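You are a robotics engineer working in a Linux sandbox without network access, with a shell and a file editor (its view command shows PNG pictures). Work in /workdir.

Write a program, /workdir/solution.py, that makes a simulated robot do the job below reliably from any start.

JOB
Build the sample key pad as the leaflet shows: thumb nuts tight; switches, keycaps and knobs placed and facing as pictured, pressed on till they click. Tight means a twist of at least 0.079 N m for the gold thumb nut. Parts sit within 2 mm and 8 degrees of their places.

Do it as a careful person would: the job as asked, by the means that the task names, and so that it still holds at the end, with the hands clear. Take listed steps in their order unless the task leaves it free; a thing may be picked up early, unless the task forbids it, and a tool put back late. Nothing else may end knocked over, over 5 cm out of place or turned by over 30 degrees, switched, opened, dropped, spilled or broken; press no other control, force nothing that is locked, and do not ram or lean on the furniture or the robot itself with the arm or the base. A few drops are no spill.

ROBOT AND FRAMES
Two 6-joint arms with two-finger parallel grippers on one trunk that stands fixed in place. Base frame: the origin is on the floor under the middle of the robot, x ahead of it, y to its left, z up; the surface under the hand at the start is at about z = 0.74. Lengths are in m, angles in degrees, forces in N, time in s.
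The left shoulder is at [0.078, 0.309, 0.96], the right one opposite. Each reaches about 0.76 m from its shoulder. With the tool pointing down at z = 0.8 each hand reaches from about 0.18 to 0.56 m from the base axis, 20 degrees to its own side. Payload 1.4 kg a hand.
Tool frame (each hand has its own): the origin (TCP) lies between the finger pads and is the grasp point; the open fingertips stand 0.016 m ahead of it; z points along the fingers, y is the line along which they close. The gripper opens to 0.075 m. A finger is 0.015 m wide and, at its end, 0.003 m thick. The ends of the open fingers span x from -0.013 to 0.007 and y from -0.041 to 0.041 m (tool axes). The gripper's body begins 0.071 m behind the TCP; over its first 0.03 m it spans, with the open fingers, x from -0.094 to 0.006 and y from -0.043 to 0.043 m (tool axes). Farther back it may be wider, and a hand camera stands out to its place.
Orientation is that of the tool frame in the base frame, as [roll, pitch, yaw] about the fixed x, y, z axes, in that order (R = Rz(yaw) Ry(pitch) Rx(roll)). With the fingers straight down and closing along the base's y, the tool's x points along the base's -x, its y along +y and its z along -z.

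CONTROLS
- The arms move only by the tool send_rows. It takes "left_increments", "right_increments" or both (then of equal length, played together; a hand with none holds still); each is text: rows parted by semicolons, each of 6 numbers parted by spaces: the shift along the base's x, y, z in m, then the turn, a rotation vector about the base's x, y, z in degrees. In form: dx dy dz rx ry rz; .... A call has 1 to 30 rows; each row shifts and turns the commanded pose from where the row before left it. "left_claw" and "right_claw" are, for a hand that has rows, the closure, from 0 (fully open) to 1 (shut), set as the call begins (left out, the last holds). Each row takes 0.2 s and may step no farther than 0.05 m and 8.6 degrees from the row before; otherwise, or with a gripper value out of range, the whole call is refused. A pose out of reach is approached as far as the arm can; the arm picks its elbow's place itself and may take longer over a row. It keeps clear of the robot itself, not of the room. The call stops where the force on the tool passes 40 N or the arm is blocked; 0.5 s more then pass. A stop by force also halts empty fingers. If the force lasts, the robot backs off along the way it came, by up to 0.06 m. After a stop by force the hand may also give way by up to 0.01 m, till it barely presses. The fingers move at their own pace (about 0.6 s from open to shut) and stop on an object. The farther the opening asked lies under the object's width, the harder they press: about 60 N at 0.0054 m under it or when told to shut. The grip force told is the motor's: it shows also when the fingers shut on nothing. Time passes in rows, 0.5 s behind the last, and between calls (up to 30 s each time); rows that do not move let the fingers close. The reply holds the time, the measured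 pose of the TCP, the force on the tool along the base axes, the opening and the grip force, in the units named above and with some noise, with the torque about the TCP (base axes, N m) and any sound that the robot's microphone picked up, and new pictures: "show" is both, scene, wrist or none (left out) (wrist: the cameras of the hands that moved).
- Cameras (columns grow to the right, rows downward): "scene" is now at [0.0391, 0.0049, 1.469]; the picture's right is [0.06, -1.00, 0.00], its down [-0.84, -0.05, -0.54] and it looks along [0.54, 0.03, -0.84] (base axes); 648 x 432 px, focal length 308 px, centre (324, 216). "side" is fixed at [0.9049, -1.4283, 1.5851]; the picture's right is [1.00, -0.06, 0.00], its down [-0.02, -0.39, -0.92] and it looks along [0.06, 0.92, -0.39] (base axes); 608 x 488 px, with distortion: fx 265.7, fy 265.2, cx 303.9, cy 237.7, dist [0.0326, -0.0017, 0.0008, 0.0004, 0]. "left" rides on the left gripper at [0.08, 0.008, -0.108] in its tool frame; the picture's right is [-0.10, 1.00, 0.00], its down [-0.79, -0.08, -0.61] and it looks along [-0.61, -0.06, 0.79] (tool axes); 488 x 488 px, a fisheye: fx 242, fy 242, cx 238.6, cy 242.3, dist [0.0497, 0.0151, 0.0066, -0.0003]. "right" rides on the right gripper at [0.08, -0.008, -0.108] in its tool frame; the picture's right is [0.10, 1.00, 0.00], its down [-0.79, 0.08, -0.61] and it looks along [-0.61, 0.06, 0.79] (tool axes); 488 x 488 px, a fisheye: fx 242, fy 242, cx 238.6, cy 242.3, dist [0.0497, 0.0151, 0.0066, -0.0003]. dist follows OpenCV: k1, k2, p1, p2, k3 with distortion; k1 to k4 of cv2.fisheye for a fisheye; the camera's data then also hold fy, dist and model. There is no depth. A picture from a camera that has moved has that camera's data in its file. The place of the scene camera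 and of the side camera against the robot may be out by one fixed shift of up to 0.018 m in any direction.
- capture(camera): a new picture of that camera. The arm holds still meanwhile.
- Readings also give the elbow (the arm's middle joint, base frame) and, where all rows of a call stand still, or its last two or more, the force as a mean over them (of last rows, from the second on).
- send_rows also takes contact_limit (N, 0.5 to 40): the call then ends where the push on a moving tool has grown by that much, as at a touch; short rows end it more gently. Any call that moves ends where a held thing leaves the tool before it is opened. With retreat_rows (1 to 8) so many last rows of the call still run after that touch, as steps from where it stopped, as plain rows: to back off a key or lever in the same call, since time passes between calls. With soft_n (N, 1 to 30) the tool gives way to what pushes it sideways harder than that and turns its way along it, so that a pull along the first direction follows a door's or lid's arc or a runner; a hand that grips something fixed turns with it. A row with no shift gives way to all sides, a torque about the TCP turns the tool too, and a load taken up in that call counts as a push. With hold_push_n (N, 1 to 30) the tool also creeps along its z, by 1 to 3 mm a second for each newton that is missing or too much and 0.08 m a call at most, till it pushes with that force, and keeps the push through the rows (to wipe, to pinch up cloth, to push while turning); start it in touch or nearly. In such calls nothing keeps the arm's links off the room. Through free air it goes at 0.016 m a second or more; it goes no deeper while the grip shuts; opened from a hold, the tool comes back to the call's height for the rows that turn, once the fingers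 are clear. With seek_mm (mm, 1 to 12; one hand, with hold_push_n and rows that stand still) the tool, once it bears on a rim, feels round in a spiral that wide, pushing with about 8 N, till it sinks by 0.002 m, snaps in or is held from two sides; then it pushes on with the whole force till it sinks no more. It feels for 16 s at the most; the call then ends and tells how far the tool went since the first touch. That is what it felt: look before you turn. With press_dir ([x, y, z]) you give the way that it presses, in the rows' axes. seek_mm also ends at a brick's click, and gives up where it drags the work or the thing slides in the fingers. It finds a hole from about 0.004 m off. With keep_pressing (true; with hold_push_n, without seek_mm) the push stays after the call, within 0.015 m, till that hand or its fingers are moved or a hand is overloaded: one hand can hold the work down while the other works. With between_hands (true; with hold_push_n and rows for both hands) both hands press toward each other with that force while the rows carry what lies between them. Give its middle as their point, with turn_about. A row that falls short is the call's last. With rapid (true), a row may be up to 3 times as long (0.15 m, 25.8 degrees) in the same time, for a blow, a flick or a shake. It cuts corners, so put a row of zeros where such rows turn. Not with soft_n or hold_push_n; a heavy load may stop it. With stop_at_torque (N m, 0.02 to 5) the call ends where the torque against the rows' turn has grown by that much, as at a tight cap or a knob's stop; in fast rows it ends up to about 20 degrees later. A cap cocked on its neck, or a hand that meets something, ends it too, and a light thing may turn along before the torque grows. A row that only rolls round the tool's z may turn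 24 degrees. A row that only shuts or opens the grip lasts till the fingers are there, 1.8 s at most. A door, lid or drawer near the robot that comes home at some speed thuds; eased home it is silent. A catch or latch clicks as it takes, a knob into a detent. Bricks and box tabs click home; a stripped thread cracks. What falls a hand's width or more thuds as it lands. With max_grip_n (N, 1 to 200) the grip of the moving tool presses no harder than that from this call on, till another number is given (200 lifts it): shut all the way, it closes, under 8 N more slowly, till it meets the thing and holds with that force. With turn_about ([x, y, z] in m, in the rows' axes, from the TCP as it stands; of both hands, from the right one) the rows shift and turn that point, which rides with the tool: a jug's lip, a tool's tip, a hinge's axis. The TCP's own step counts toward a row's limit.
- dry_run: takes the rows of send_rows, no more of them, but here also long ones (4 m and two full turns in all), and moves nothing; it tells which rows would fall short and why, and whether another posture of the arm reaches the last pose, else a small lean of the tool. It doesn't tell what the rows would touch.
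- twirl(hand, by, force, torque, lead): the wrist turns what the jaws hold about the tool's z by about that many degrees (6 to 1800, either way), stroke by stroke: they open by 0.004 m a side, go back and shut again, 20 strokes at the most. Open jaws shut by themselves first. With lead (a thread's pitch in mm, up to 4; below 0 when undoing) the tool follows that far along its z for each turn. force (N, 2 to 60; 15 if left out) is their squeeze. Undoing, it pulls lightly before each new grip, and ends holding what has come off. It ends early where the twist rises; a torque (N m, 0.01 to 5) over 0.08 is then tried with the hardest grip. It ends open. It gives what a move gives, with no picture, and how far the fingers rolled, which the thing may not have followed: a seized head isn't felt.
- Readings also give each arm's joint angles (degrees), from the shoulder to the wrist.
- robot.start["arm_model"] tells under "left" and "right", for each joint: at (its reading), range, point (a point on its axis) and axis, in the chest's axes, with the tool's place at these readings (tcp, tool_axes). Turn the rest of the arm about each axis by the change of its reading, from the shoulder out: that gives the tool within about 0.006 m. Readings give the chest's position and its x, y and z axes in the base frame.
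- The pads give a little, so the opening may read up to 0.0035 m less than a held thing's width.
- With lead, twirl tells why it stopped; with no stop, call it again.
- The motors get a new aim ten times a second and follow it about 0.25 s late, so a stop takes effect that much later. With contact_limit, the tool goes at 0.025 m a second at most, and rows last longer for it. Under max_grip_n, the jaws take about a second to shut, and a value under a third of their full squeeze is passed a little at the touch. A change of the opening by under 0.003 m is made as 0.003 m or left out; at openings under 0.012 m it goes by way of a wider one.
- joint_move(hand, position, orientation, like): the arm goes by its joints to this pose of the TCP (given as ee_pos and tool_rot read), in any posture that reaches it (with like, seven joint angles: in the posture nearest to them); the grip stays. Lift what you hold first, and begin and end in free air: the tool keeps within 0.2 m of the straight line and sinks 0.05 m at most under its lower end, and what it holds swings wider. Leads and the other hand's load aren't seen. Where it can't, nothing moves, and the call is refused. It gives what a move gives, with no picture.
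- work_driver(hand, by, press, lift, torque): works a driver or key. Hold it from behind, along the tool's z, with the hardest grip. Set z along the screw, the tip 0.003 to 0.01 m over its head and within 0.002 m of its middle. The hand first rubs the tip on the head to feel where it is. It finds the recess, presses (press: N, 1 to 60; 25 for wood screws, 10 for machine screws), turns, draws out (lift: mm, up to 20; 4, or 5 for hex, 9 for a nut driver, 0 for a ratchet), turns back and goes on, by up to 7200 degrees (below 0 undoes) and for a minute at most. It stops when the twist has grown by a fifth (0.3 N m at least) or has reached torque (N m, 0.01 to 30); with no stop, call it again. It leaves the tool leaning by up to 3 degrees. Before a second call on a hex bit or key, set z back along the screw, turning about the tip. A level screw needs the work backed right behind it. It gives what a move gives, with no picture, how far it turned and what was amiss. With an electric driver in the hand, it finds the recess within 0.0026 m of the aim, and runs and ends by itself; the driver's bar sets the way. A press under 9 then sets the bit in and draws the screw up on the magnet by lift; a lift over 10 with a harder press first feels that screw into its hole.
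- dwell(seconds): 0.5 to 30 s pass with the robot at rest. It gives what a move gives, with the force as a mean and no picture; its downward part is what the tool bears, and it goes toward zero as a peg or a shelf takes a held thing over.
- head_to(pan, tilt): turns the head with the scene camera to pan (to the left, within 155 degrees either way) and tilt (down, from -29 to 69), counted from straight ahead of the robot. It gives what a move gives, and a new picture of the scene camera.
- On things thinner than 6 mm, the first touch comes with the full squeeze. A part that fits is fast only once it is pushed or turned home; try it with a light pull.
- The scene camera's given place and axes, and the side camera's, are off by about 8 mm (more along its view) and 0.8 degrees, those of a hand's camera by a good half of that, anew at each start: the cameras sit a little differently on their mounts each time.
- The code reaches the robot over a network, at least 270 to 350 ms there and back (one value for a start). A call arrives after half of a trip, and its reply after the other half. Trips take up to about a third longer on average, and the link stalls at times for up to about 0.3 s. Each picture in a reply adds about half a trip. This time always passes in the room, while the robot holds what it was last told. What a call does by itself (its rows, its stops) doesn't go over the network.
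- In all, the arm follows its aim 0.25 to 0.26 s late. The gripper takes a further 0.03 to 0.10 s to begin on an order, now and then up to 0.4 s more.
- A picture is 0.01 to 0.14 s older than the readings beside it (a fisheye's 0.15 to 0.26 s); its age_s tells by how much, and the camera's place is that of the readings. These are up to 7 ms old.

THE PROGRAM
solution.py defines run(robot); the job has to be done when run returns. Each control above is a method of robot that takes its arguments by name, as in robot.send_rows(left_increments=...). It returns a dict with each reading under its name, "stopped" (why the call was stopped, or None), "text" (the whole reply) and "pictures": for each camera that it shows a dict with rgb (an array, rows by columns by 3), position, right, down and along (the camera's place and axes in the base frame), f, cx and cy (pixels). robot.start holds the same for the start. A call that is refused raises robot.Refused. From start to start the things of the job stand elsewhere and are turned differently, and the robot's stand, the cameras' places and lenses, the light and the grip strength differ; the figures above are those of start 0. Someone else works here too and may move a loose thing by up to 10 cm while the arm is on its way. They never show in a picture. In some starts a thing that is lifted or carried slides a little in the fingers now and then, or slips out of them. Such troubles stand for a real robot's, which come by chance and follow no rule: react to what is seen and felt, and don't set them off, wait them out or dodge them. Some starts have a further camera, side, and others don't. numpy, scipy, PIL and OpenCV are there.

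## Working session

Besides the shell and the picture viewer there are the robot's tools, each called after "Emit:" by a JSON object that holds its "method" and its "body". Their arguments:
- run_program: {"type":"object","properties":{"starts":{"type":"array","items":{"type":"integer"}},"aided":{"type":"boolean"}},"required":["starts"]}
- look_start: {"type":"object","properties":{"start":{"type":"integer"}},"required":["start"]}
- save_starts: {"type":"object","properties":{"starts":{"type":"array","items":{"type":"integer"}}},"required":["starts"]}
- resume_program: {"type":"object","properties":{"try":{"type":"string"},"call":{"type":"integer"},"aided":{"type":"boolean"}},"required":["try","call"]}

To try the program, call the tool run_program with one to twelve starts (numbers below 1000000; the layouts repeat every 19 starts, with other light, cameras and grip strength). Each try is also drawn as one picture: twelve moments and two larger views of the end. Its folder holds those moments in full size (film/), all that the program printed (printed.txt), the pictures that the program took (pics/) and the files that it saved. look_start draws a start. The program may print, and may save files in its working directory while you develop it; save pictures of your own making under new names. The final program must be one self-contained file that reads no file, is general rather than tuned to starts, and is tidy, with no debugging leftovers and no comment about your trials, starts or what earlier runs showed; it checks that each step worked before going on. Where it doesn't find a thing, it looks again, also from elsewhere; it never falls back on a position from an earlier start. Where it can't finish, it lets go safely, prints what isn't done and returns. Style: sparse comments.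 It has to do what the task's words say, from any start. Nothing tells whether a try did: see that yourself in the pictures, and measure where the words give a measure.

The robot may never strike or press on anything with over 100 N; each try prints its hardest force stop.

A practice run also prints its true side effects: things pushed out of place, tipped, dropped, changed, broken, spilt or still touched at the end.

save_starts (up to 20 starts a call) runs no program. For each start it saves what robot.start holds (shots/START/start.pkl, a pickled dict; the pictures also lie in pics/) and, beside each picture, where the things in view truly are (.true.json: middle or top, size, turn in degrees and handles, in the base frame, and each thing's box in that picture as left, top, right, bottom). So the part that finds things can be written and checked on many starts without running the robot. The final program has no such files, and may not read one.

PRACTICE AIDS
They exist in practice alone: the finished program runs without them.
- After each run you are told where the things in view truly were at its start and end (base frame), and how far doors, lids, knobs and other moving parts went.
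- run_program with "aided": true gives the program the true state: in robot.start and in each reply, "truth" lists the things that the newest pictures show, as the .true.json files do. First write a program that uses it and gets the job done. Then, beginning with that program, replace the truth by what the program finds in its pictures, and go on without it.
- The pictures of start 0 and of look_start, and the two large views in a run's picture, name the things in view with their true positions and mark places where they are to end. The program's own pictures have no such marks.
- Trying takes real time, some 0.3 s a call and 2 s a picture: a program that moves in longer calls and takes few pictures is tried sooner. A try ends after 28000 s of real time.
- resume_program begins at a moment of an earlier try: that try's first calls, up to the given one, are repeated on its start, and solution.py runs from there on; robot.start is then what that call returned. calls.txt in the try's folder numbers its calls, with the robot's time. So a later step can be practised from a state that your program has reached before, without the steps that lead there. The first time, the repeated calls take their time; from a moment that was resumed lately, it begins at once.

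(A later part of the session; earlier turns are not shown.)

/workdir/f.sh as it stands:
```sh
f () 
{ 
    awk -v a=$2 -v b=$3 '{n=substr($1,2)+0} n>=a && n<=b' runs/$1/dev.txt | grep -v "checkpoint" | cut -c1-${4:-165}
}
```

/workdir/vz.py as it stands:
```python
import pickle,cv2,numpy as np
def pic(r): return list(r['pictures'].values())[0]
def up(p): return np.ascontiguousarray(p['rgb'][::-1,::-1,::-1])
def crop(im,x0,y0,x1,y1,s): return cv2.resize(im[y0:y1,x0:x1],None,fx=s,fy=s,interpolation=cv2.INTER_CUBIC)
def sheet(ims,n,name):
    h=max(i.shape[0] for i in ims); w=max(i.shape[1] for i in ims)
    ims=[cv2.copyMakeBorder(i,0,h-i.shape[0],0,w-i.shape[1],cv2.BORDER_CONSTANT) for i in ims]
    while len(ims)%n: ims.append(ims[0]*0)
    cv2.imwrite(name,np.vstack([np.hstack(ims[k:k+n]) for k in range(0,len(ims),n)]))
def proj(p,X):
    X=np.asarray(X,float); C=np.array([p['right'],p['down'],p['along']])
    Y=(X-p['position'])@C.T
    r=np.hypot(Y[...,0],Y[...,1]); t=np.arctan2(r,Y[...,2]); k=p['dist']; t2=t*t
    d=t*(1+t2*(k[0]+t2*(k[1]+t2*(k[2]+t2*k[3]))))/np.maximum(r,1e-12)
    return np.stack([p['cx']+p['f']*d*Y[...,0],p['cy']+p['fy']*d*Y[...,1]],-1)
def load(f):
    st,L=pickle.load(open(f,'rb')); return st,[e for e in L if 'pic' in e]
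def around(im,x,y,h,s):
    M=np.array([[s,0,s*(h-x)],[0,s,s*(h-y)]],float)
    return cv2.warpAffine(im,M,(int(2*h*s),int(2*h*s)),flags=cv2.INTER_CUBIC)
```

Emit:
{"method": "run_program", "body": {"starts": [95,96,97,98,100,102,103,105,107,110,112,113], "aided": true}}

```text
start 95: the program ran to its end; ended at 1204 s after 548 calls; force stops 0; side effects: none; picture: runs/049_start95/film.png
truly, at the start (base frame, m): key pad base middle [0.454, 0.014, 0.755], turned -9.0 degrees; key pad board middle [0.417, 0.297, 0.752], turned -115.0 degrees; switch plate middle [0.582, 0.289, 0.758], turned -89.0 degrees; gold thumb nut middle [0.418, -0.159, 0.747], turned 106.0 degrees; plain silver knob middle [0.54, -0.168, 0.748], turned -33.0 degrees; gold thumb nut middle [0.605, -0.203, 0.747], turned -24.0 degrees; plain silver knob middle [0.396, -0.222, 0.748], turned -45.0 degrees; red key switch middle [0.69, -0.264, 0.748], turned -80.0 degrees; brown key switch middle [0.584, -0.06, 0.748], turned 172.0 degrees; blue key switch middle [0.351, -0.207, 0.748], turned 69.0 degrees; yellow key switch middle [0.682, -0.153, 0.748], turned 113.0 degrees; white back keycap middle [0.667, 0.056, 0.745], turned 68.0 degrees; green play keycap middle [0.518, 0.192, 0.745], turned -55.0 degrees; orange pause keycap middle [0.607, 0.101, 0.745], turned -157.0 degrees; grey skip keycap middle [0.485, -0.274, 0.745], turned 59.0 degrees; corroded grey battery middle [0.61, -0.46, 0.766], turned -90.0 degrees
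truly, at the end (base frame, m): key pad base middle [0.303, -0.005, 0.755], turned -90.0 degrees; key pad board middle [0.303, -0.005, 0.766], turned -90.0 degrees; switch plate middle [0.302, -0.005, 0.76], turned -90.0 degrees; gold thumb nut middle [0.303, 0.08, 0.77], turned -105.0 degrees; plain silver knob middle [0.303, -0.061, 0.773], turned 137.0 degrees; gold thumb nut middle [0.303, -0.09, 0.77], turned 104.0 degrees; plain silver knob middle [0.303, -0.033, 0.773], turned 35.0 degrees; red key switch middle [0.302, 0.053, 0.766], turned -90.0 degrees; blue key switch middle [0.302, 0.015, 0.766], turned 90.0 degrees; yellow key switch middle [0.302, -0.004, 0.766], turned -179.0 degrees; white back keycap middle [0.302, 0.053, 0.775], turned -91.0 degrees; green play keycap middle [0.302, 0.034, 0.775], turned -90.0 degrees; orange pause keycap middle [0.302, 0.015, 0.775], turned 89.0 degrees; grey skip keycap middle [0.302, -0.004, 0.775], turned -89.0 degrees; battery cover middle [0.495, -0.665, 0.82], turned -90.0 degrees; red thumb nut middle [0.495, -0.722, 0.842], turned -90.0 degrees
calls 548 pictures 186 sim 1203.6 MB 171 cpu 92 real 1702

start 96: the program ran to its end; ended at 1144 s after 507 calls; force stops 0; side effects: none; picture: runs/049_start96/film.png
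truly, at the start (base frame, m): key pad base middle [0.376, 0.066, 0.755], turned -3.0 degrees; key pad board middle [0.398, 0.402, 0.753], turned 88.0 degrees; switch plate middle [0.488, 0.346, 0.746], turned -92.0 degrees; gold thumb nut middle [0.504, 0.207, 0.747], turned 48.0 degrees; plain silver knob middle [0.533, -0.024, 0.748], turned -116.0 degrees; gold thumb nut middle [0.559, -0.092, 0.747], turned 26.0 degrees; plain silver knob middle [0.339, -0.196, 0.748], turned 109.0 degrees; red key switch middle [0.585, -0.186, 0.748], turned -145.0 degrees; brown key switch middle [0.573, 0.1, 0.748], turned -84.0 degrees; blue key switch middle [0.533, 0.132, 0.748], turned 81.0 degrees; yellow key switch middle [0.444, 0.183, 0.748], turned 158.0 degrees; white back keycap middle [0.268, -0.198, 0.745], turned 121.0 degrees; green play keycap middle [0.405, 0.253, 0.745], turned 6.0 degrees; orange pause keycap middle [0.382, 0.195, 0.745], turned 136.0 degrees; grey skip keycap middle [0.36, -0.009, 0.745], turned -54.0 degrees; leaflet middle [0.755, 0.146, 0.873], turned -92.0 degrees
truly, at the end (base frame, m): key pad base middle [0.322, 0.0, 0.755], turned -92.0 degrees; key pad board middle [0.321, 0.0, 0.766], turned -92.0 degrees; switch plate middle [0.321, 0.001, 0.76], turned -92.0 degrees; gold thumb nut middle [0.324, 0.085, 0.77], turned 80.0 degrees; plain silver knob middle [0.319, -0.056, 0.773], turned -26.0 degrees; gold thumb nut middle [0.319, -0.085, 0.77], turned -124.0 degrees; plain silver knob middle [0.32, -0.028, 0.773], turned -170.0 degrees; red key switch middle [0.323, 0.059, 0.766], turned 178.0 degrees; brown key switch middle [0.322, 0.039, 0.766], turned 89.0 degrees; blue key switch middle [0.322, 0.02, 0.766], turned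 -92.0 degrees; yellow key switch middle [0.321, 0.001, 0.766], turned -2.0 degrees; white back keycap middle [0.323, 0.059, 0.775], turned -92.0 degrees; green play keycap middle [0.322, 0.039, 0.775], turned -91.0 degrees; orange pause keycap middle [0.322, 0.02, 0.775], turned 89.0 degrees; grey skip keycap middle [0.321, 0.001, 0.775], turned -91.0 degrees; battery cover middle [0.445, -0.615, 0.82], turned -90.0 degrees
calls 507 pictures 167 sim 1144.3 MB 169 cpu 81 real 1602

start 97: the program ran to its end; ended at 1262 s after 583 calls; force stops 0; side effects: none; picture: runs/049_start97/film.png
truly, at the start (base frame, m): key pad base middle [0.49, 0.041, 0.755], turned -95.0 degrees; key pad board middle [0.358, 0.063, 0.755], turned 120.0 degrees; switch plate middle [0.533, 0.252, 0.758], turned -93.0 degrees; gold thumb nut middle [0.465, 0.166, 0.747], turned 81.0 degrees; plain silver knob middle [0.233, -0.081, 0.748], turned 71.0 degrees; gold thumb nut middle [0.551, 0.016, 0.747], turned 142.0 degrees; plain silver knob middle [0.582, -0.036, 0.748], turned 60.0 degrees; red key switch middle [0.56, -0.141, 0.748], turned 76.0 degrees; brown key switch middle [0.283, -0.228, 0.748], turned 21.0 degrees; blue key switch middle [0.254, -0.137, 0.748], turned 173.0 degrees; yellow key switch middle [0.569, -0.241, 0.748], turned -118.0 degrees; white back keycap middle [0.378, 0.091, 0.745], turned 129.0 degrees; green play keycap middle [0.325, -0.115, 0.745], turned -11.0 degrees; orange pause keycap middle [0.575, 0.085, 0.745], turned -74.0 degrees; grey skip keycap middle [0.411, 0.034, 0.745], turned 71.0 degrees
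truly, at the end (base frame, m): key pad base middle [0.323, 0.011, 0.755], turned -87.0 degrees; key pad board middle [0.323, 0.012, 0.766], turned -87.0 degrees; switch plate middle [0.323, 0.012, 0.76], turned -87.0 degrees; gold thumb nut middle [0.318, 0.096, 0.77], turned -154.0 degrees; plain silver knob middle [0.324, -0.016, 0.773], turned -21.0 degrees; gold thumb nut middle [0.328, -0.074, 0.77], turned 166.0 degrees; plain silver knob middle [0.326, -0.044, 0.773], turned 155.0 degrees; red key switch middle [0.32, 0.07, 0.766], turned -177.0 degrees; brown key switch middle [0.321, 0.051, 0.766], turned 3.0 degrees; blue key switch middle [0.322, 0.031, 0.766], turned -87.0 degrees; yellow key switch middle [0.323, 0.013, 0.766], turned -87.0 degrees; white back keycap middle [0.32, 0.07, 0.775], turned -87.0 degrees; green play keycap middle [0.321, 0.051, 0.775], turned -86.0 degrees; orange pause keycap middle [0.322, 0.031, 0.775], turned 92.0 degrees; grey skip keycap middle [0.323, 0.013, 0.775], turned -86.0 degrees; corroded grey battery middle [0.56, -0.51, 0.766], turned -90.0 degrees
calls 583 pictures 194 sim 1261.7 MB 178 cpu 87 real 1762

start 98: the program ran to its end; ended at 1363 s after 635 calls; force stops 0; side effects: none; picture: runs/049_start98/film.png
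truly, at the start (base frame, m): key pad base middle [0.475, 0.132, 0.755], turned -82.0 degrees; key pad board middle [0.347, 0.288, 0.75], turned -68.0 degrees; switch plate middle [0.515, 0.35, 0.758], turned -92.0 degrees; gold thumb nut middle [0.397, 0.109, 0.747], turned -91.0 degrees; plain silver knob middle [0.571, -0.11, 0.748], turned 73.0 degrees; gold thumb nut middle [0.572, -0.048, 0.747], turned 154.0 degrees; plain silver knob middle [0.618, 0.091, 0.748], turned -164.0 degrees; red key switch middle [0.26, -0.146, 0.748], turned -67.0 degrees; brown key switch middle [0.301, -0.062, 0.748], turned -121.0 degrees; blue key switch middle [0.603, 0.044, 0.748], turned -10.0 degrees; yellow key switch middle [0.395, -0.219, 0.748], turned -109.0 degrees; white back keycap middle [0.331, 0.152, 0.745], turned 46.0 degrees; green play keycap middle [0.285, 0.0, 0.745], turned -143.0 degrees; orange pause keycap middle [0.543, 0.004, 0.745], turned 100.0 degrees; grey skip keycap middle [0.305, 0.097, 0.745], turned -178.0 degrees
truly, at the end (base frame, m): key pad base middle [0.34, -0.018, 0.755], turned -82.0 degrees; key pad board middle [0.34, -0.017, 0.766], turned -82.0 degrees; switch plate middle [0.341, -0.017, 0.76], turned -82.0 degrees; gold thumb nut middle [0.328, 0.067, 0.77], turned -56.0 degrees; plain silver knob middle [0.344, -0.045, 0.773], turned 36.0 degrees; gold thumb nut middle [0.353, -0.102, 0.77], turned -82.0 degrees; plain silver knob middle [0.348, -0.073, 0.773], turned 122.0 degrees; red key switch middle [0.332, 0.041, 0.766], turned 8.0 degrees; brown key switch middle [0.335, 0.022, 0.766], turned -82.0 degrees; blue key switch middle [0.338, 0.003, 0.766], turned -172.0 degrees; yellow key switch middle [0.341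, -0.016, 0.766], turned -82.0 degrees; white back keycap middle [0.332, 0.041, 0.775], turned -81.0 degrees; green play keycap middle [0.335, 0.022, 0.775], turned -82.0 degrees; orange pause keycap middle [0.338, 0.003, 0.775], turned -82.0 degrees; grey skip keycap middle [0.341, -0.016, 0.775], turned -81.0 degrees; battery cover middle [0.445, -0.615, 0.82], turned -90.0 degrees
calls 635 pictures 229 sim 1363.0 MB 172 cpu 94 real 1805

start 100: the program ran to its end; ended at 1245 s after 578 calls; force stops 0; side effects: none; picture: runs/049_start100/film.png
truly, at the start (base frame, m): key pad base middle [0.549, -0.017, 0.755], turned -174.0 degrees; key pad board middle [0.347, -0.017, 0.75], turned -46.0 degrees; switch plate middle [0.492, 0.251, 0.758], turned -72.0 degrees; gold thumb nut middle [0.49, -0.09, 0.747], turned -151.0 degrees; plain silver knob middle [0.559, -0.346, 0.748], turned -25.0 degrees; gold thumb nut middle [0.541, -0.139, 0.747], turned 42.0 degrees; plain silver knob middle [0.614, -0.135, 0.748], turned -61.0 degrees; brown key switch middle [0.486, -0.277, 0.748], turned -166.0 degrees; blue key switch middle [0.517, 0.043, 0.748], turned 142.0 degrees; yellow key switch middle [0.598, -0.254, 0.748], turned 108.0 degrees; white back keycap middle [0.475, -0.328, 0.745], turned 124.0 degrees; green play keycap middle [0.291, -0.061, 0.745], turned 151.0 degrees; orange pause keycap middle [0.52, -0.217, 0.745], turned -102.0 degrees; grey skip keycap middle [0.561, -0.177, 0.745], turned 135.0 degrees; battery cover middle [0.445, -0.715, 0.82], turned -90.0 degrees; red thumb nut middle [0.445, -0.772, 0.842], turned -90.0 degrees
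truly, at the end (base frame, m): key pad base middle [0.328, -0.003, 0.755], turned 99.0 degrees; key pad board middle [0.328, -0.002, 0.766], turned 98.0 degrees; switch plate middle [0.327, -0.004, 0.76], turned 99.0 degrees; gold thumb nut middle [0.34, -0.087, 0.77], turned -130.0 degrees; plain silver knob middle [0.319, 0.053, 0.773], turned -16.0 degrees; gold thumb nut middle [0.315, 0.081, 0.77], turned 58.0 degrees; plain silver knob middle [0.323, 0.025, 0.773], turned 44.0 degrees; red key switch middle [0.336, -0.061, 0.766], turned 9.0 degrees; brown key switch middle [0.333, -0.042, 0.766], turned -81.0 degrees; blue key switch middle [0.33, -0.023, 0.766], turned -171.0 degrees; yellow key switch middle [0.328, -0.004, 0.766], turned 99.0 degrees; white back keycap middle [0.336, -0.061, 0.775], turned 99.0 degrees; green play keycap middle [0.333, -0.042, 0.775], turned 100.0 degrees; orange pause keycap middle [0.33, -0.023, 0.775], turned -82.0 degrees; grey skip keycap middle [0.328, -0.004, 0.775], turned 99.0 degrees; battery cover middle [0.445, -0.715, 0.82], turned -90.0 degrees
calls 578 pictures 199 sim 1244.7 MB 187 cpu 107 real 1851

start 102: the program ran to its end; ended at 836 s after 419 calls; force stops 0; side effects: none; picture: runs/049_start102/film.png
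truly, at the start (base frame, m): key pad base middle [0.524, 0.117, 0.755], turned -2.0 degrees; key pad board middle [0.339, 0.186, 0.75], turned 95.0 degrees; switch plate middle [0.524, 0.264, 0.758], turned -93.0 degrees; gold thumb nut middle [0.649, -0.028, 0.747], turned 103.0 degrees; plain silver knob middle [0.444, -0.034, 0.748], turned 36.0 degrees; gold thumb nut middle [0.581, -0.228, 0.747], turned -99.0 degrees; plain silver knob middle [0.532, -0.161, 0.748], turned 17.0 degrees; red key switch middle [0.275, 0.034, 0.748], turned -54.0 degrees; blue key switch middle [0.656, -0.254, 0.748], turned 60.0 degrees; yellow key switch middle [0.7, -0.274, 0.748], turned -60.0 degrees; white back keycap middle [0.402, 0.007, 0.745], turned 97.0 degrees; green play keycap middle [0.371, -0.136, 0.745], turned 79.0 degrees; orange pause keycap middle [0.564, 0.014, 0.745], turned 9.0 degrees; grey skip keycap middle [0.546, -0.257, 0.745], turned -66.0 degrees; corroded grey battery middle [0.56, -0.51, 0.766], turned -90.0 degrees
truly, at the end (base frame, m): key pad base middle [0.327, -0.018, 0.755], turned -91.0 degrees; key pad board middle [0.327, -0.018, 0.766], turned -91.0 degrees; switch plate middle [0.327, -0.017, 0.76], turned -91.0 degrees; gold thumb nut middle [0.328, 0.067, 0.77], turned 154.0 degrees; plain silver knob middle [0.444, -0.034, 0.748], turned 36.0 degrees; gold thumb nut middle [0.398, -0.05, 0.747], turned -105.0 degrees; plain silver knob middle [0.532, -0.161, 0.748], turned 17.0 degrees; red key switch middle [0.275, 0.034, 0.748], turned -54.0 degrees; brown key switch middle [0.619, 0.056, 0.748], turned -172.0 degrees; blue key switch middle [0.656, -0.254, 0.748], turned 60.0 degrees; yellow key switch middle [0.7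, -0.274, 0.748], turned -60.0 degrees; white back keycap middle [0.463, -0.002, 0.745], turned 99.0 degrees; green play keycap middle [0.371, -0.136, 0.745], turned 79.0 degrees; orange pause keycap middle [0.564, 0.014, 0.745], turned 9.0 degrees; grey skip keycap middle [0.546, -0.257, 0.745], turned -66.0 degrees; battery cover middle [0.445, -0.715, 0.82], turned -90.0 degrees
Stopped: ('nut', 'gold', 85)
calls 419 pictures 183 sim 836.0 MB 172 cpu 94 real 1159

start 103: the program ran to its end; ended at 2173 s after 1175 calls; force stops 0; side effects: none; picture: runs/049_start103/film.png
truly, at the start (base frame, m): key pad base middle [0.435, 0.22, 0.755], turned 152.0 degrees; key pad board middle [0.413, 0.471, 0.76], turned 90.0 degrees; switch plate middle [0.522, 0.456, 0.758], turned -106.0 degrees; gold thumb nut middle [0.314, 0.15, 0.747], turned -112.0 degrees; plain silver knob middle [0.59, 0.312, 0.748], turned 174.0 degrees; gold thumb nut middle [0.344, -0.066, 0.747], turned 173.0 degrees; plain silver knob middle [0.622, 0.094, 0.748], turned 5.0 degrees; red key switch middle [0.543, 0.12, 0.748], turned -37.0 degrees; brown key switch middle [0.428, 0.328, 0.748], turned 112.0 degrees; blue key switch middle [0.561, -0.135, 0.748], turned -147.0 degrees; yellow key switch middle [0.384, -0.055, 0.747], turned -89.0 degrees; white back keycap middle [0.475, -0.104, 0.745], turned -24.0 degrees; green play keycap middle [0.359, 0.056, 0.745], turned 114.0 degrees; orange pause keycap middle [0.484, 0.066, 0.745], turned -14.0 degrees; grey skip keycap middle [0.578, 0.253, 0.745], turned -161.0 degrees; corroded grey battery middle [0.56, -0.31, 0.766], turned -90.0 degrees
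truly, at the end (base frame, m): key pad base middle [0.331, -0.002, 0.755], turned 86.0 degrees; key pad board middle [0.331, -0.002, 0.766], turned 86.0 degrees; switch plate middle [0.331, -0.003, 0.76], turned 86.0 degrees; gold thumb nut middle [0.325, -0.087, 0.77], turned -93.0 degrees; plain silver knob middle [0.59, 0.312, 0.748], turned 174.0 degrees; gold thumb nut middle [0.336, 0.083, 0.77], turned -177.0 degrees; plain silver knob middle [0.622, 0.094, 0.748], turned 5.0 degrees; red key switch middle [0.327, -0.06, 0.766], turned 176.0 degrees; brown key switch middle [0.328, -0.041, 0.766], turned -5.0 degrees; blue key switch middle [0.329, -0.022, 0.766], turned 175.0 degrees; yellow key switch middle [0.384, -0.055, 0.747], turned -89.0 degrees; white back keycap middle [0.475, -0.104, 0.745], turned -24.0 degrees; green play keycap middle [0.496, -0.001, 0.745], turned 59.0 degrees; orange pause keycap middle [0.484, 0.066, 0.745], turned -14.0 degrees; grey skip keycap middle [0.578, 0.253, 0.745], turned -161.0 degrees; battery cover middle [0.445, -0.515, 0.82], turned -90.0 degrees
Stopped: ('switch', 'yellow', -0.8499999999999943)
calls 1175 pictures 637 sim 2172.6 MB 192 cpu 219 real 2464

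start 105: the program ran to its end; ended at 1242 s after 579 calls; force stops 0; side effects: none; picture: runs/049_start105/film.png
truly, at the start (base frame, m): key pad base middle [0.562, 0.149, 0.755], turned 52.0 degrees; key pad board middle [0.389, 0.433, 0.753], turned 103.0 degrees; switch plate middle [0.501, 0.375, 0.754], turned -97.0 degrees; gold thumb nut middle [0.312, 0.065, 0.747], turned 51.0 degrees; plain silver knob middle [0.429, 0.125, 0.748], turned 80.0 degrees; gold thumb nut middle [0.443, 0.219, 0.747], turned 11.0 degrees; plain silver knob middle [0.501, -0.102, 0.748], turned 78.0 degrees; red key switch middle [0.625, -0.008, 0.748], turned -154.0 degrees; brown key switch middle [0.496, -0.171, 0.748], turned -72.0 degrees; blue key switch middle [0.59, -0.008, 0.748], turned -82.0 degrees; yellow key switch middle [0.429, 0.17, 0.748], turned 53.0 degrees; white back keycap middle [0.56, 0.028, 0.745], turned -98.0 degrees; green play keycap middle [0.308, -0.062, 0.745], turned -168.0 degrees; orange pause keycap middle [0.449, -0.217, 0.745], turned -64.0 degrees; grey skip keycap middle [0.517, -0.018, 0.745], turned 70.0 degrees; battery cover middle [0.445, -0.615, 0.82], turned -90.0 degrees
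truly, at the end (base frame, m): key pad base middle [0.358, -0.004, 0.755], turned 88.0 degrees; key pad board middle [0.359, -0.004, 0.766], turned 88.0 degrees; switch plate middle [0.358, -0.005, 0.76], turned 88.0 degrees; gold thumb nut middle [0.356, -0.089, 0.77], turned 61.0 degrees; plain silver knob middle [0.36, 0.023, 0.773], turned -12.0 degrees; gold thumb nut middle [0.361, 0.081, 0.77], turned 47.0 degrees; plain silver knob middle [0.36, 0.051, 0.773], turned -129.0 degrees; red key switch middle [0.357, -0.063, 0.766], turned 89.0 degrees; white back keycap middle [0.357, -0.063, 0.775], turned 89.0 degrees; green play keycap middle [0.357, -0.044, 0.775], turned 86.0 degrees; orange pause keycap middle [0.358, -0.025, 0.775], turned 87.0 degrees; grey skip keycap middle [0.358, -0.006, 0.776], turned 91.0 degrees; battery cover middle [0.445, -0.615, 0.82], turned -90.0 degrees; red thumb nut middle [0.445, -0.672, 0.842], turned -90.0 degrees; corroded grey battery middle [0.56, -0.41, 0.766], turned -90.0 degrees; small backup supply middle [0.445, -0.645, 0.791], turned -90.0 degrees
calls 579 pictures 211 sim 1241.7 MB 173 cpu 87 real 1748

start 107: the program ran to its end; ended at 1317 s after 597 calls; force stops 0; side effects: none; picture: runs/049_start107/film.png
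truly, at the start (base frame, m): key pad base middle [0.378, 0.059, 0.755], turned 46.0 degrees; key pad board middle [0.389, 0.292, 0.752], turned -90.0 degrees; switch plate middle [0.503, 0.262, 0.755], turned -97.0 degrees; gold thumb nut middle [0.596, 0.16, 0.747], turned 173.0 degrees; plain silver knob middle [0.517, -0.237, 0.748], turned -66.0 degrees; gold thumb nut middle [0.618, -0.241, 0.747], turned -166.0 degrees; plain silver knob middle [0.479, -0.06, 0.748], turned 107.0 degrees; red key switch middle [0.538, 0.057, 0.748], turned 9.0 degrees; blue key switch middle [0.348, -0.247, 0.748], turned -175.0 degrees; yellow key switch middle [0.571, -0.312, 0.748], turned -121.0 degrees; white back keycap middle [0.288, -0.12, 0.745], turned -137.0 degrees; green play keycap middle [0.599, -0.204, 0.745], turned -100.0 degrees; orange pause keycap middle [0.367, -0.105, 0.745], turned 165.0 degrees; grey skip keycap middle [0.274, -0.259, 0.745], turned 127.0 degrees; battery cover middle [0.445, -0.715, 0.82], turned -90.0 degrees; red thumb nut middle [0.445, -0.772, 0.842], turned -90.0 degrees
truly, at the end (base frame, m): key pad base middle [0.315, 0.003, 0.755], turned -91.0 degrees; key pad board middle [0.315, 0.003, 0.766], turned -92.0 degrees; switch plate middle [0.315, 0.004, 0.76], turned -92.0 degrees; gold thumb nut middle [0.317, 0.088, 0.77], turned -133.0 degrees; plain silver knob middle [0.314, -0.053, 0.773], turned -60.0 degrees; gold thumb nut middle [0.313, -0.082, 0.77], turned -99.0 degrees; plain silver knob middle [0.314, -0.025, 0.773], turned 69.0 degrees; red key switch middle [0.316, 0.062, 0.766], turned -92.0 degrees; brown key switch middle [0.316, 0.043, 0.766], turned -92.0 degrees; blue key switch middle [0.315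, 0.024, 0.766], turned 179.0 degrees; yellow key switch middle [0.315, 0.005, 0.766], turned 179.0 degrees; white back keycap middle [0.316, 0.062, 0.775], turned -92.0 degrees; green play keycap middle [0.316, 0.043, 0.775], turned -91.0 degrees; orange pause keycap middle [0.315, 0.024, 0.775], turned -91.0 degrees; grey skip keycap middle [0.315, 0.005, 0.775], turned -91.0 degrees; battery cover middle [0.445, -0.715, 0.82], turned -90.0 degrees
calls 597 pictures 208 sim 1316.5 MB 174 cpu 101 real 1901

start 110: the program ran to its end; ended at 1339 s after 657 calls; force stops 0; side effects: none; picture: runs/049_start110/film.png
truly, at the start (base frame, m): key pad base middle [0.48, 0.035, 0.755], turned -90.0 degrees; key pad board middle [0.353, 0.051, 0.75], turned -86.0 degrees; switch plate middle [0.498, 0.27, 0.753], turned -89.0 degrees; gold thumb nut middle [0.604, 0.081, 0.747], turned 94.0 degrees; plain silver knob middle [0.548, -0.136, 0.748], turned -4.0 degrees; gold thumb nut middle [0.253, -0.211, 0.747], turned 141.0 degrees; plain silver knob middle [0.5, -0.225, 0.748], turned -9.0 degrees; red key switch middle [0.567, -0.352, 0.748], turned 100.0 degrees; brown key switch middle [0.294, 0.057, 0.748], turned 110.0 degrees; blue key switch middle [0.466, -0.158, 0.748], turned -19.0 degrees; yellow key switch middle [0.597, -0.228, 0.748], turned -96.0 degrees; white back keycap middle [0.586, 0.036, 0.745], turned -116.0 degrees; green play keycap middle [0.428, -0.029, 0.745], turned 22.0 degrees; orange pause keycap middle [0.419, 0.09, 0.745], turned 137.0 degrees; grey skip keycap middle [0.629, -0.005, 0.745], turned -140.0 degrees; battery cover middle [0.445, -0.715, 0.82], turned -90.0 degrees
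truly, at the end (base frame, m): key pad base middle [0.334, -0.008, 0.755], turned -101.0 degrees; key pad board middle [0.333, -0.008, 0.766], turned -101.0 degrees; switch plate middle [0.334, -0.008, 0.76], turned -101.0 degrees; gold thumb nut middle [0.35, 0.075, 0.77], turned 119.0 degrees; plain silver knob middle [0.328, -0.036, 0.773], turned -28.0 degrees; gold thumb nut middle [0.318, -0.092, 0.77], turned -119.0 degrees; plain silver knob middle [0.323, -0.063, 0.773], turned 61.0 degrees; blue key switch middle [0.338, 0.012, 0.766], turned 79.0 degrees; yellow key switch middle [0.334, -0.007, 0.766], turned 79.0 degrees; white back keycap middle [0.345, 0.049, 0.775], turned -100.0 degrees; green play keycap middle [0.341, 0.03, 0.775], turned -100.0 degrees; orange pause keycap middle [0.338, 0.012, 0.775], turned 79.0 degrees; grey skip keycap middle [0.334, -0.007, 0.775], turned -101.0 degrees; corroded grey battery middle [0.56, -0.51, 0.766], turned -90.0 degrees; battery cover middle [0.445, -0.715, 0.82], turned -90.0 degrees; red thumb nut middle [0.445, -0.772, 0.842], turned -90.0 degrees
calls 657 pictures 252 sim 1339.2 MB 179 cpu 106 real 1764

start 112: the program ran to its end; ended at 1374 s after 661 calls; force stops 0; side effects: none; picture: runs/049_start112/film.png
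truly, at the start (base frame, m): key pad base middle [0.41, 0.171, 0.755], turned 77.0 degrees; key pad board middle [0.656, 0.364, 0.75], turned -82.0 degrees; switch plate middle [0.558, 0.299, 0.756], turned -89.0 degrees; gold thumb nut middle [0.367, 0.022, 0.747], turned -169.0 degrees; plain silver knob middle [0.538, -0.315, 0.748], turned -76.0 degrees; gold thumb nut middle [0.618, 0.14, 0.747], turned -107.0 degrees; plain silver knob middle [0.628, 0.052, 0.748], turned -100.0 degrees; red key switch middle [0.484, 0.099, 0.748], turned 5.0 degrees; brown key switch middle [0.542, 0.094, 0.748], turned 57.0 degrees; blue key switch middle [0.326, 0.094, 0.748], turned 65.0 degrees; yellow key switch middle [0.583, 0.082, 0.748], turned 168.0 degrees; white back keycap middle [0.308, 0.003, 0.745], turned -83.0 degrees; green play keycap middle [0.37, -0.075, 0.745], turned -26.0 degrees; orange pause keycap middle [0.501, -0.007, 0.745], turned -62.0 degrees; grey skip keycap middle [0.676, -0.258, 0.745], turned -34.0 degrees
truly, at the end (base frame, m): key pad base middle [0.373, 0.052, 0.755], turned -91.0 degrees; key pad board middle [0.373, 0.052, 0.766], turned -91.0 degrees; switch plate middle [0.373, 0.053, 0.76], turned -91.0 degrees; gold thumb nut middle [0.375, 0.137, 0.77], turned -124.0 degrees; plain silver knob middle [0.372, -0.004, 0.773], turned -35.0 degrees; gold thumb nut middle [0.371, -0.033, 0.77], turned -73.0 degrees; plain silver knob middle [0.372, 0.024, 0.773], turned 174.0 degrees; yellow key switch middle [0.373, 0.054, 0.766], turned 89.0 degrees; white back keycap middle [0.374, 0.111, 0.775], turned -91.0 degrees; green play keycap middle [0.373, 0.092, 0.775], turned -91.0 degrees; orange pause keycap middle [0.373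, 0.073, 0.775], turned 88.0 degrees; grey skip keycap middle [0.373, 0.054, 0.775], turned -92.0 degrees; battery cover middle [0.495, -0.665, 0.82], turned -90.0 degrees; red thumb nut middle [0.495, -0.722, 0.842], turned -90.0 degrees; corroded grey battery middle [0.61, -0.46, 0.766], turned -90.0 degrees; small backup supply middle [0.495, -0.695, 0.791], turned -90.0 degrees
calls 661 pictures 242 sim 1373.6 MB 172 cpu 116 real 1839

start 113: the program ran to its end; ended at 1173 s after 517 calls; force stops 0; side effects: none; picture: runs/049_start113/film.png
truly, at the start (base frame, m): key pad base middle [0.305, 0.241, 0.755], turned -46.0 degrees; key pad board middle [0.342, 0.038, 0.75], turned -152.0 degrees; switch plate middle [0.488, 0.266, 0.752], turned -86.0 degrees; gold thumb nut middle [0.489, 0.076, 0.747], turned -26.0 degrees; plain silver knob middle [0.373, -0.119, 0.748], turned -146.0 degrees; gold thumb nut middle [0.289, -0.073, 0.747], turned 110.0 degrees; plain silver knob middle [0.293, -0.219, 0.748], turned 144.0 degrees; red key switch middle [0.496, -0.021, 0.748], turned -132.0 degrees; brown key switch middle [0.628, -0.161, 0.748], turned 176.0 degrees; blue key switch middle [0.541, -0.22, 0.748], turned -1.0 degrees; yellow key switch middle [0.465, -0.056, 0.748], turned -75.0 degrees; white back keycap middle [0.583, -0.17, 0.745], turned -106.0 degrees; green play keycap middle [0.619, -0.254, 0.745], turned -42.0 degrees; orange pause keycap middle [0.368, -0.229, 0.745], turned 167.0 degrees; grey skip keycap middle [0.553, -0.297, 0.745], turned -142.0 degrees; battery cover middle [0.445, -0.715, 0.82], turned -90.0 degrees
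truly, at the end (base frame, m): key pad base middle [0.321, 0.008, 0.755], turned -80.0 degrees; key pad board middle [0.321, 0.008, 0.766], turned -80.0 degrees; switch plate middle [0.321, 0.008, 0.76], turned -80.0 degrees; gold thumb nut middle [0.336, -0.076, 0.77], turned -49.0 degrees; plain silver knob middle [0.326, -0.019, 0.773], turned -53.0 degrees; gold thumb nut middle [0.307, 0.091, 0.77], turned -74.0 degrees; plain silver knob middle [0.331, -0.047, 0.773], turned -133.0 degrees; red key switch middle [0.311, 0.066, 0.766], turned -171.0 degrees; brown key switch middle [0.315, 0.047, 0.766], turned -80.0 degrees; blue key switch middle [0.318, 0.028, 0.766], turned 10.0 degrees; yellow key switch middle [0.321, 0.009, 0.766], turned -80.0 degrees; white back keycap middle [0.311, 0.066, 0.775], turned -80.0 degrees; green play keycap middle [0.315, 0.047, 0.775], turned -81.0 degrees; orange pause keycap middle [0.318, 0.028, 0.775], turned -80.0 degrees; grey skip keycap middle [0.321, 0.009, 0.775], turned -80.0 degrees; corroded grey battery middle [0.56, -0.51, 0.766], turned -90.0 degrees
calls 517 pictures 172 sim 1172.5 MB 188 cpu 112 real 1708
```

```bash
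cd /workdir; python3 sm.py 049 6 | cut -c1-230
```

```text
start 95 (L0) 1204s OK grips 22 | 1p 2p 2p/1.4,1.8(14) 3p/1.6,1.7(18) 3p/24N 2p/5N 2p/18N 2p/5N 2p/24N 2p/18N 2p/18N 2p/18N 3p/24N 3p/24N
start 96 (L1) 1144s OK grips 17 | 1p 1p 3p/-1.2,-1.9(18) 4p/1.5,1.5(26) 2p/18N 3p/24N 3p 3p/18N 2p/18N 2p/24N 2p/18N 2p/24N 2p/24N 2p/18N
      [48 108s] confirm grey cap False pics 4 q 0.02 moved [0. 0. 0. 0. 0. 0.] 
      [48 108s] SEARCH grey cap 
start 97 (L2) 1262s OK grips 23 | 2p 1p 4p/-1.4,-1.7(18) 3p/-1.3,-1.1(21) 2p/18N 2p/18N 2p/24N 2p/18N 3p/24N 2p/18N 2p/18N 2p/18N 3p/18N 2p/18N
      [327 734s] >> send_rows heard: pop x2
start 98 (L3) 1363s OK grips 22 | 1p 2p 5p/-1.5,-1.7(15) 3p/1.5,1.7(18) 2p/18N 4p/24N 3p/5N 2p/18N 2p/24N 2p/18N 2p/10N 3p/18N 2p/18N 2p/18N
      [287 634s] confirm red switch False pics 4 q 0.01 moved [0. 0. 0. 0. 0. 0.] 
      [287 634s] SEARCH red switch 
start 100 (L5) 1245s OK grips 21 | 1p 2p 2p/1.5,1.6(16) 3p/1.5,1.6(18) 2p/24N 2p/18N 3p/18N 2p/24N 2p/18N 2p/24N 2p/18N 2p/18N 2p/24N 3p/24N
      [144 301s] >> send_rows stopped in row 4 (left hand): the held thing left the tool; the commanded pose is now  
      [145 302s] STUCK the left arm was stopped on its way 
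      [145 302s] SEARCH plate 
start 102 (L7) 836s no final grips 13 | 2p 3p 4p/-1.3,-2.0(16) 2p
      [233 517s] SEARCH base 
      [236 525s] STUCK the base has been moved 
      [258 565s] SEARCH base 
      [261 572s] STUCK the base has been moved 
      [282 605s] SEARCH base 
      [285 612s] STUCK the base has been moved 
start 103 (L8) 2173s BAD 10 [('plain silver knob', array([ 331., -236.,   -7.]), 88.0, 0), ('plain silver knob', array([ 116., -284.,   -7.]), -81.0, 0), ('white back keycap', array([ -92., -151.,  -10.]), -110.0, 0), ('g grips 10
      [361 832s] SEARCH yellow switch 
      [407 933s] confirm yellow switch False pics 4 q 0.40 moved [0. 0. 0. 0. 0. 0.] 
      [407 933s] SEARCH yellow switch 
      [511 1109s] STUCK cannot find the yellow switch 
      [511 1109s] SEARCH yellow switch 
      [605 1256s] STUCK cannot find the yellow switch 
start 105 (L10) 1242s BAD 10 [('grey skip keycap', array([-2., -0., 21.]), 3.0, 0)] grips 19 | 1p 2p 2p/1.2,1.8(19) 3p/-1.6,-1.5(21) 6p/10N 2p/18N 2p/10N 2p/24N 2p/24N 3p/18N 2p/18N 13p/18N 2p/24N 2p/24N
      [508 1104s] >> send_rows heard: pop 
      [524 1129s] confirm silver knob False pics 4 q 0.41 moved [0. 0. 0. 0. 0. 0.] 
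      [524 1129s] SEARCH silver knob 
start 107 (L12) 1316s OK grips 22 | 2p 1p 4p/-1.4,-1.7(15) 6p/1.4,1.7(16) 2p/18N 3p/18N 2p/18N 4p/18N 2p/18N 3p/24N 2p/24N 2p/18N 2p/24N 4p/24N
      [106 237s] >> send_rows stopped in row 9 (left hand): the held thing left the tool; the commanded pose is now  
      [107 238s] STUCK the left arm was stopped on its way 
      [107 238s] SEARCH board 
      [152 320s] STUCK the left arm cannot reach there 
      [542 1203s] confirm silver knob False pics 4 q 0.37 moved [0. 0. 0. 0. 0. 0.] 
      [542 1203s] SEARCH silver knob 
start 110 (L15) 1339s OK grips 20 | 3p 1p 5p/-1.4,-1.7(17) 3p/1.2,1.5(21) 4p/10N 3p/24N 2p/18N 3p/18N 2p/24N 2p/18N 2p/10N 2p/18N 2p/18N 2p/10N
      [287 581s] confirm gold nut False pics 4 q 0.02 moved [0. 0. 0. 0. 0. 0.] 
      [287 581s] SEARCH gold nut 
      [397 835s] SEARCH blue switch 
start 112 (L17) 1374s OK grips 20 | 1p 1p 6p/-1.6,-1.7(14) 3p/-1.4,-1.8(19) 2p/18N 4p/18N 3p/18N 2p/24N 2p/24N 2p/24N 2p/18N 2p/18N 2p/24N 2p/24N
      [546 1146s] >> send_rows heard: pop 
start 113 (L18) 1172s OK grips 19 | 2p 2p 2p/-1.5,-1.7(13) 4p/-1.4,-1.6(18) 2p/24N 2p/18N 2p/10N 2p/18N 2p/18N 2p/24N 2p/24N 2p/18N 2p/24N 2p/18N
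```

```bash
cd /workdir; . ./f.sh; f 049_start102 205 262 150 | grep -v "try q"; echo; a=$(grep "checkpoint 12" runs/049_start105/dev.txt | sed 's/\[//;s/ .*//'); python3 pk.py 049_start105 $a $((a+60)) | cut -c1-120 | head -52
```

```text
[206 461s]   spin 0 -206 lag -0.6 Tz 0.02 w 13.5 at [ 2.   2.4 -0.7]
[208 469s]   spin 0 -206 lag -0.6 Tz 0.02 w 13.5 at [ 2.   2.3 -0.4]
[210 477s]   spin 0 -206 lag -0.7 Tz 0.05 w 13.5 at [ 0.1  2.2 -1.1]
[213 483s]   spin 0 -4 lag -0.7 Tz 0.04 w 12.7 at [-1.4  0.1 -1.6]
[214 484s]   spin -4 -8 lag -0.8 Tz 0.09 w 12.7 at [-1.4 -0.1 -1.5]
[215 486s]   spin -8 -12 lag -1.4 Tz 0.09 w 12.7 at [-1.5 -0.1 -1.5]
[216 487s]   spin -12 -16 lag -1.3 Tz 0.11 w 12.9 at [-2.  -0.2 -1.5]
[217 489s]   spin -16 -20 lag -2.0 Tz 0.22 w 12.7 at [-0.1 -0.3 -1.6]
[220 493s] === STEP nut gold 85
[220 493s] plan gold nut tilt 0 right at [ 586. -210.  757.] swing 108 tilt 0 clash 0 direct
[223 505s]   confirm gold nut True pics 1 q 0.74 moved [ 3.2 -0.2 -0.1  0.1  0.3  2.7]
[225 508s]   grip miss [-0.7 -0.9  0.8] q 0.52 floor -2.3 tip -2.3
[228 512s]     held q ['0.63', '0.66'] [ 0.3  0.5 -0.2 -0.   0.  -0. ]
[228 512s]   grip True w 12.7 off [ 0.2 -0.5 -0.5 -0.  -0.1  0. ]
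[230 517s]     held q ['0.58', '0.59'] [-0.1 -0.1  0.1  0.   0.   0. ]
[230 517s]     pad None
[231 517s]     held q ['0.57', '0.58'] [-0. -0.  0. -0.  0.  0.]
[231 517s]     pad None
[232 517s]     held q ['0.60', '0.60'] [-0.  0. -0.  0.  0. -0.]
[232 517s]     pad None
[233 517s]     held q ['0.58', '0.59'] [ 0. -0.  0. -0. -0.  0.]
[233 517s]     pad None
[233 517s]   SEARCH base
[236 525s]   found base [ 0.33 -0.01  0.75] tilt 0 [([0.327, -0.018, 0.755], -91.0, 0)]
[236 525s]   STUCK the base has been moved
[239 533s]     held q ['0.62', '0.65'] [-0.   0.1 -0.2  0.   0.  -0. ]
[244 540s]   confirm gold nut True pics 1 q 0.66 moved [-0.8  0.6 -0.   0.2  0.1 -2.3]
[244 540s]   put gold nut [-1.3  0.8 -0.   0.2  0.1 -2.4]
[244 540s] === STEP nut gold 85
[244 540s] plan gold nut tilt 0 right at [401. -39. 757.] swing -39 tilt 0 clash 0 direct
[247 549s]   confirm gold nut True pics 1 q 0.68 moved [ 0.9  0.3  0.   0.  -0.  -1.6]
[249 553s]   grip miss [ 0.8 -0.6  0.7] q 0.55 floor -0.7 tip -0.7
[252 556s]     held q ['0.57', '0.68'] [ 0.7 -0.1 -1.3  0.  -0.  -0. ]
[252 556s]   grip True w 12.7 off [-1.4 -0.1  0.6 -0.  -0.4 -0. ]
[255 565s]     held q ['0.58', '0.59'] [-0.  -0.1  0.1  0.   0.   0. ]
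[255 565s]     pad None
[256 565s]     held q ['0.58', '0.57'] [ 0. -0.  0. -0. -0.  0.]
[256 565s]     pad None
[257 565s]     held q ['0.58', '0.59'] [-0.  0. -0.  0. -0. -0.]
[257 565s]     pad None
[258 565s]     held q ['0.58', '0.59'] [ 0. -0.  0.  0.  0.  0.]
[258 565s]     pad None
[258 565s]   SEARCH base
[261 572s]   found base [ 0.33 -0.01  0.75] tilt 0 [([0.327, -0.018, 0.755], -91.0, 0)]
[261 572s]   STUCK the base has been moved

454 === STEP cap grey -0.8499999999999943  
480  sight vis 15.6 layer [-0.4 0. -0.1] part [-0.7 -1.8 15.6 0.3 -0.1 1.9]  
481  peck aim [1.8 5. 0. ] ld [4. 6.5 -0. ] h -0.5 Fz 7.7  TRUE 2 8 3 yaw 359 tilt 1
482  sight T vis 3.6 layer [-0.2 0. 0. ] part [2.4 7.6 3.3 0.1 -0.7 0.3]  
483  peck aim [-0.3 -0.5 0. ] ld [0.1 -0.3 0. ] h -1.2 Fz 2.5  TRUE -0 -0 2 yaw 359 tilt 1
484  sight T vis 2.5 layer [-0.3 0. -0.1] part [0.9 -0.5 2.2 -0.4 0.3 0. ]  
485  peck aim [-0.5 -0.2 0. ] ld [0.9 -0.4 0.1] h -1.1 Fz 4.4  TRUE -0 -0 2 yaw 359 tilt 1
486  sight T vis 2.3 layer [-0.4 0. -0.1] part [0.9 -0.5 2. -0. -0.4 0.2]  
487  peck aim [-1.2 0.1 0. ] ld [0.8 -0.6 -0.1] h -1.3 Fz 2.9  TRUE -1 -0 2 yaw 359 tilt 1
488  sight T vis 2.4 layer [-0.5 0. -0.1] part [0.9 -0.6 2.1 0.1 -0.2 -0.2]  
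489  peck aim [-2. 0.5 0. ] ld [0.3 -0.4 -0.1] h 0.8 Fz 5.4  TRUE -1 -0 4 yaw 359 tilt 1
490  sight T vis 4.2 layer [-0.6 0. -0.1] part [0.1 -0.2 3.9 -0.3 -0.8 -0.7]  
491  peck aim [-2.6 1. 0. ] ld [1.6 1.4 0.3] h -0.7 Fz 5.2  TRUE 1 1 3 yaw 0 tilt 1
492  sight T vis 2.9 layer [-0.3 -0.1 0. ] part [1.9 1.1 2.6 -0.2 -0.5 0.6]  
493  peck aim [-3.8 0.4 0. ] ld [-4.8 -0.9 -0. ] h 6.2 Fz 9.0  TRUE -6 -0 10 yaw 359 tilt 1
494  sight T vis 10.6 layer [-0.2 0. -0.1] part [-5. -0.6 10.3 -0.5 -0.1 -0.1]  
495  peck aim [-2.2 1. 0. ] ld [-1.7 -1.1 -0.3] h 6.8 Fz 10.6  TRUE -3 -1 10 yaw 359 tilt 1
496  sight T vis 10.9 layer [-0.1 0. -0.1] part [-2. -1.1 10.5 -0.8 -0.6 -0.2]  
497  peck aim [1.5 6.4 0. ] ld [2.8 7.6 -0.1] h 1.0 Fz 8.1  TRUE 2 8 3 yaw 359 tilt 1
498  sight T vis 3.7 layer [-0.2 0. -0. ] part [2.2 7.8 3.4 0.3 -0.4 0.1]  
499  peck aim [-1. 1.7 0. ] ld [1.2 1.4 0. ] h -0.3 Fz 6.0  TRUE 1 1 3 yaw 359 tilt 1
500  sight T vis 3.1 layer [-0.3 0.1 -0.2] part [2. 1.1 2.7 -0.2 -0.5 -0.6]  
501  peck aim [-1.8 1.5 0. ] ld [1.9 1.1 -0.1] h -0.5 Fz 5.3  TRUE 1 1 3 yaw 0 tilt 1
502  sight T vis 3.1 layer [-0.3 0.1 -0.1] part [1.9 1.1 2.8 -0.1 -0.4 0.3]  
503  peck aim [-3.3 1.2 0. ] ld [-0.8 -0.4 0.1] h 3.0 Fz 4.3  TRUE -2 -0 7 yaw 359 tilt 1
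504  sight T vis 6.7 layer [2. -0.2 0. ] part [-3.1 -0.2 3.3 -0.2 -0.6 0. ]  
505  peck aim [-2.8 1.9 0. ] ld [-0.4 1.8 0.1] h -3.3 Fz 4.1  TRUE 1 1 3 yaw 0 tilt 1
506  press 10 Fz 11.4 moved [-0.5 -0.3 -1.3]  TRUE 1 1 3 yaw 0 tilt 1
507  press 18 Fz 19.5 moved [-0.4 -0.3 -1.2]  TRUE 1 1 3 yaw 0 tilt 1
508  press 24 Fz 24.9 moved [0.2 -0.2 -1.8]  TRUE 1 0 2 yaw 0 tilt 1
509  press 5 Fz 6.6 moved [1.4 0.3 3.2]  TRUE -0 -0 2 yaw 0 tilt 1
510  sight vis 2.4 layer [2.2 -0.2 -0. ] part [-1. 0.3 -1. 0. -0.3 0.4]  
```

```bash
cd /workdir; . ./f.sh; f 049_start105 503 526 150 | grep -v "try q\|held q\|  pad"; python3 pk.py 049_start105 510 525 | cut -c1-120; ls runs/049_start102/pics | sed -n '100,112p' | tr '\n' ' '; cat dv.py | head -60
```

```text
[503 1094s]   peck aim [-3.3  1.2  0. ] landed [-0.8 -0.4  0.1] over rim 3.0 Fz 4.3
[504 1094s]   sight T vis 6.7 layer [ 2.  -0.2  0. ] part [-3.1 -0.2  3.3 -0.2 -0.6  0. ]
[505 1098s]   peck aim [-2.8  1.9  0. ] landed [-0.4  1.8  0.1] over rim -3.3 Fz 4.1
[506 1100s]   press 10 Fz 11.4 moved [-0.5 -0.3 -1.3]
[507 1102s]   press 18 Fz 19.5 moved [-0.4 -0.3 -1.2]
[508 1104s]    >> send_rows heard: pop
[508 1104s]   press 24 Fz 24.9 moved [ 0.2 -0.2 -1.8]
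[509 1106s]   press 5 Fz 6.6 moved [1.4 0.3 3.2]
[510 1106s]   sight  vis 2.4 layer [ 2.2 -0.2 -0. ] part [-1.   0.3 -1.   0.  -0.3  0.4]
[517 1119s]    >> send_rows heard: snap
[517 1119s]   press 18 Fz 17.7 moved [-3.7  0.1 -4.3]
[519 1123s] === STEP knob silver 28
[519 1123s] plan silver knob tilt 0 left at [423. 119. 756.] swing 15 tilt 0 clash 0 direct
[524 1129s]   confirm silver knob False pics 4 q 0.41 moved [0. 0. 0. 0. 0. 0.]
[524 1129s]   SEARCH silver knob
510  sight vis 2.4 layer [2.2 -0.2 -0. ] part [-1. 0.3 -1. 0. -0.3 0.4]  
517  >> send_rows heard: snap  
517  press 18 Fz 17.7 moved [-3.7 0.1 -4.3]  TRUE -1 2 1 yaw 3 tilt 8
519 === STEP knob silver 28  
097_right.png 098_right.json 098_right.png 100_right.json 100_right.png 101_right.json 101_right.png 103_right.json 103_right.png 104_right.json 104_right.png 107_right.json 107_right.png from lib import *
from vz import sheet,load,pickle,around,up
np.set_printoptions(precision=2,suppress=True,linewidth=170)
def draw(v,sh,T,bl=(),s=4,pad=12,more=(),box=None):
    i=v.visible(sh,T,list(bl)); uv=v.project(carry(T,sh.points[i]))
    if not len(uv): uv=v.project(carry(T,sh.points))
    lo=np.floor(uv.min(0)-pad); hi=uv.max(0)+pad
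    if box is not None: lo,hi=np.array(box[:2],float),np.array(box[2:],float)
    M=np.array([[s,0,-s*lo[0]],[0,s,-s*lo[1]]],float)
    im=cv2.warpAffine((255*(v.rgb[:,:,::-1]*v.gain/255).clip(0,1)**.8).astype(np.uint8),M,tuple(((hi-lo)*s).astype(int)),flags=cv2.INTER_CUBIC)
    for pts,col in [(uv,(0,255,255))]+[(v.project(carry(T2,s2.points[v.visible(s2,T2,list(b2))])),(255,0,255)) for s2,T2,b2 in more]:
        for u in ((pts-lo)*s).round().astype(int): cv2.rectangle(im,tuple(u),tuple(u+(s>3)),col,-1)
    return np.ascontiguousarray(im[::-1,::-1])
class Fake:
    def __init__(s,st): s.start=st
def mkview(arm,e):
    arm.read(e['r']); arm.robot.capture=lambda camera:{'pictures':{camera:e['pic']}}
    return arm.snap()
import json,os
def picture(run,k,side):
    fs=sorted({int(f.split('_')[0]) for f in os.listdir(f'runs/{run}/pics')}); fs=[f for f in fs if f>0]; n=fs[k]
    p=json.load(open(f'runs/{run}/pics/{n:03d}_{side}.json')); p['rgb']=cv2.imread(f'runs/{run}/pics/{n:03d}_{side}.png')[:,:,::-1].copy(); return p
class Run:
    """A logged try: rebuilds its views."""
    def __init__(s,run):
        s.run=run; s.start,s.log,s.views=pickle.load(open(f'runs/{run}/log.pkl','rb'))
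        if 'arm_model' not in s.start or len(s.start['pictures'])<3:
            import glob
            for f in sorted(glob.glob('runs/*_'+run.split('_')[1]+'/log.pkl'))[::-1]:
                st=pickle.load(open(f,'rb'))[0]
                if 'arm_model' in st and len(st['pictures'])>=3: s.start=st; break
        s.arms={k:Arm(Fake(s.start),k) for k in ('left','right')}; s.by={e['n']:e for e in s.views}
    def view(s,n,cal=True):
        e=s.by[n]; A=s.arms[e['side']]; A.width=e['width']; A.q=e['q']
        if cal: A.grip,A.cal=e['grip'].copy(),e['cal'].copy()
        A.robot.capture=lambda camera:{'pictures':{camera:picture(s.run,[x['n'] for x in s.views].index(n)-len(s.views),camera)}}
        v=A.snap(); v.n=n; v.fits=e['fits']; return v
    def show(s,n,scale=3,box=None,names=None,pad=25):
        v=s.view(n); F=[f for f in v.fits if names is None or f[0] in names]
        if not F: return draw(v,SHAPES['nut'],pose([0,0,9]),s=scale if box else 1,box=box or (0,0,488,400))
        if box is None:
            uv=np.vstack([v.project(carry(f[2],SHAPES[f[0]].points)) for f in F]); box=np.r_[uv.min(0)-pad,uv.max(0)+pad].clip(0,488)
        im=draw(v,SHAPES[F[0][0]],F[0][2],v.hand,s=scale,box=box,more=[(SHAPES[f[0]],f[2],v.hand) for f in F[1:]])
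        cv2.putText(im,f"{n} "+' '.join('%s %.2f'%(f[0],f[3]) for f in F),(3,14),0,.45,(255,255,255),1); return im
if 'pad' not in SHAPES: SHAPES['pad']=Shape().add(SHAPES['base']).add(SHAPES['board'], pose([0, 0, RAILS * MM])).add(SHAPES['plate'], pose([0, 0, (RAILS + BOARD_THICK) * MM]))
def pack(ims,name='v/a.png',W=1700,H=1300):
    out=np.zeros((H,W,3),np.uint8); x=y=h=0; w=0
    for im in ims:
        im=im[:H,:W]
        if x+im.shape[1]>W: x=0;y+=h;h=0
        if y+im.shape[0]>H: break
        out[y:y+im.shape[0],x:x+im.shape[1]]=im; x+=im.shape[1]; h=max(h,im.shape[0]); w=max(w,x)
    cv2.imwrite(name,out[:y+h,:w])
```

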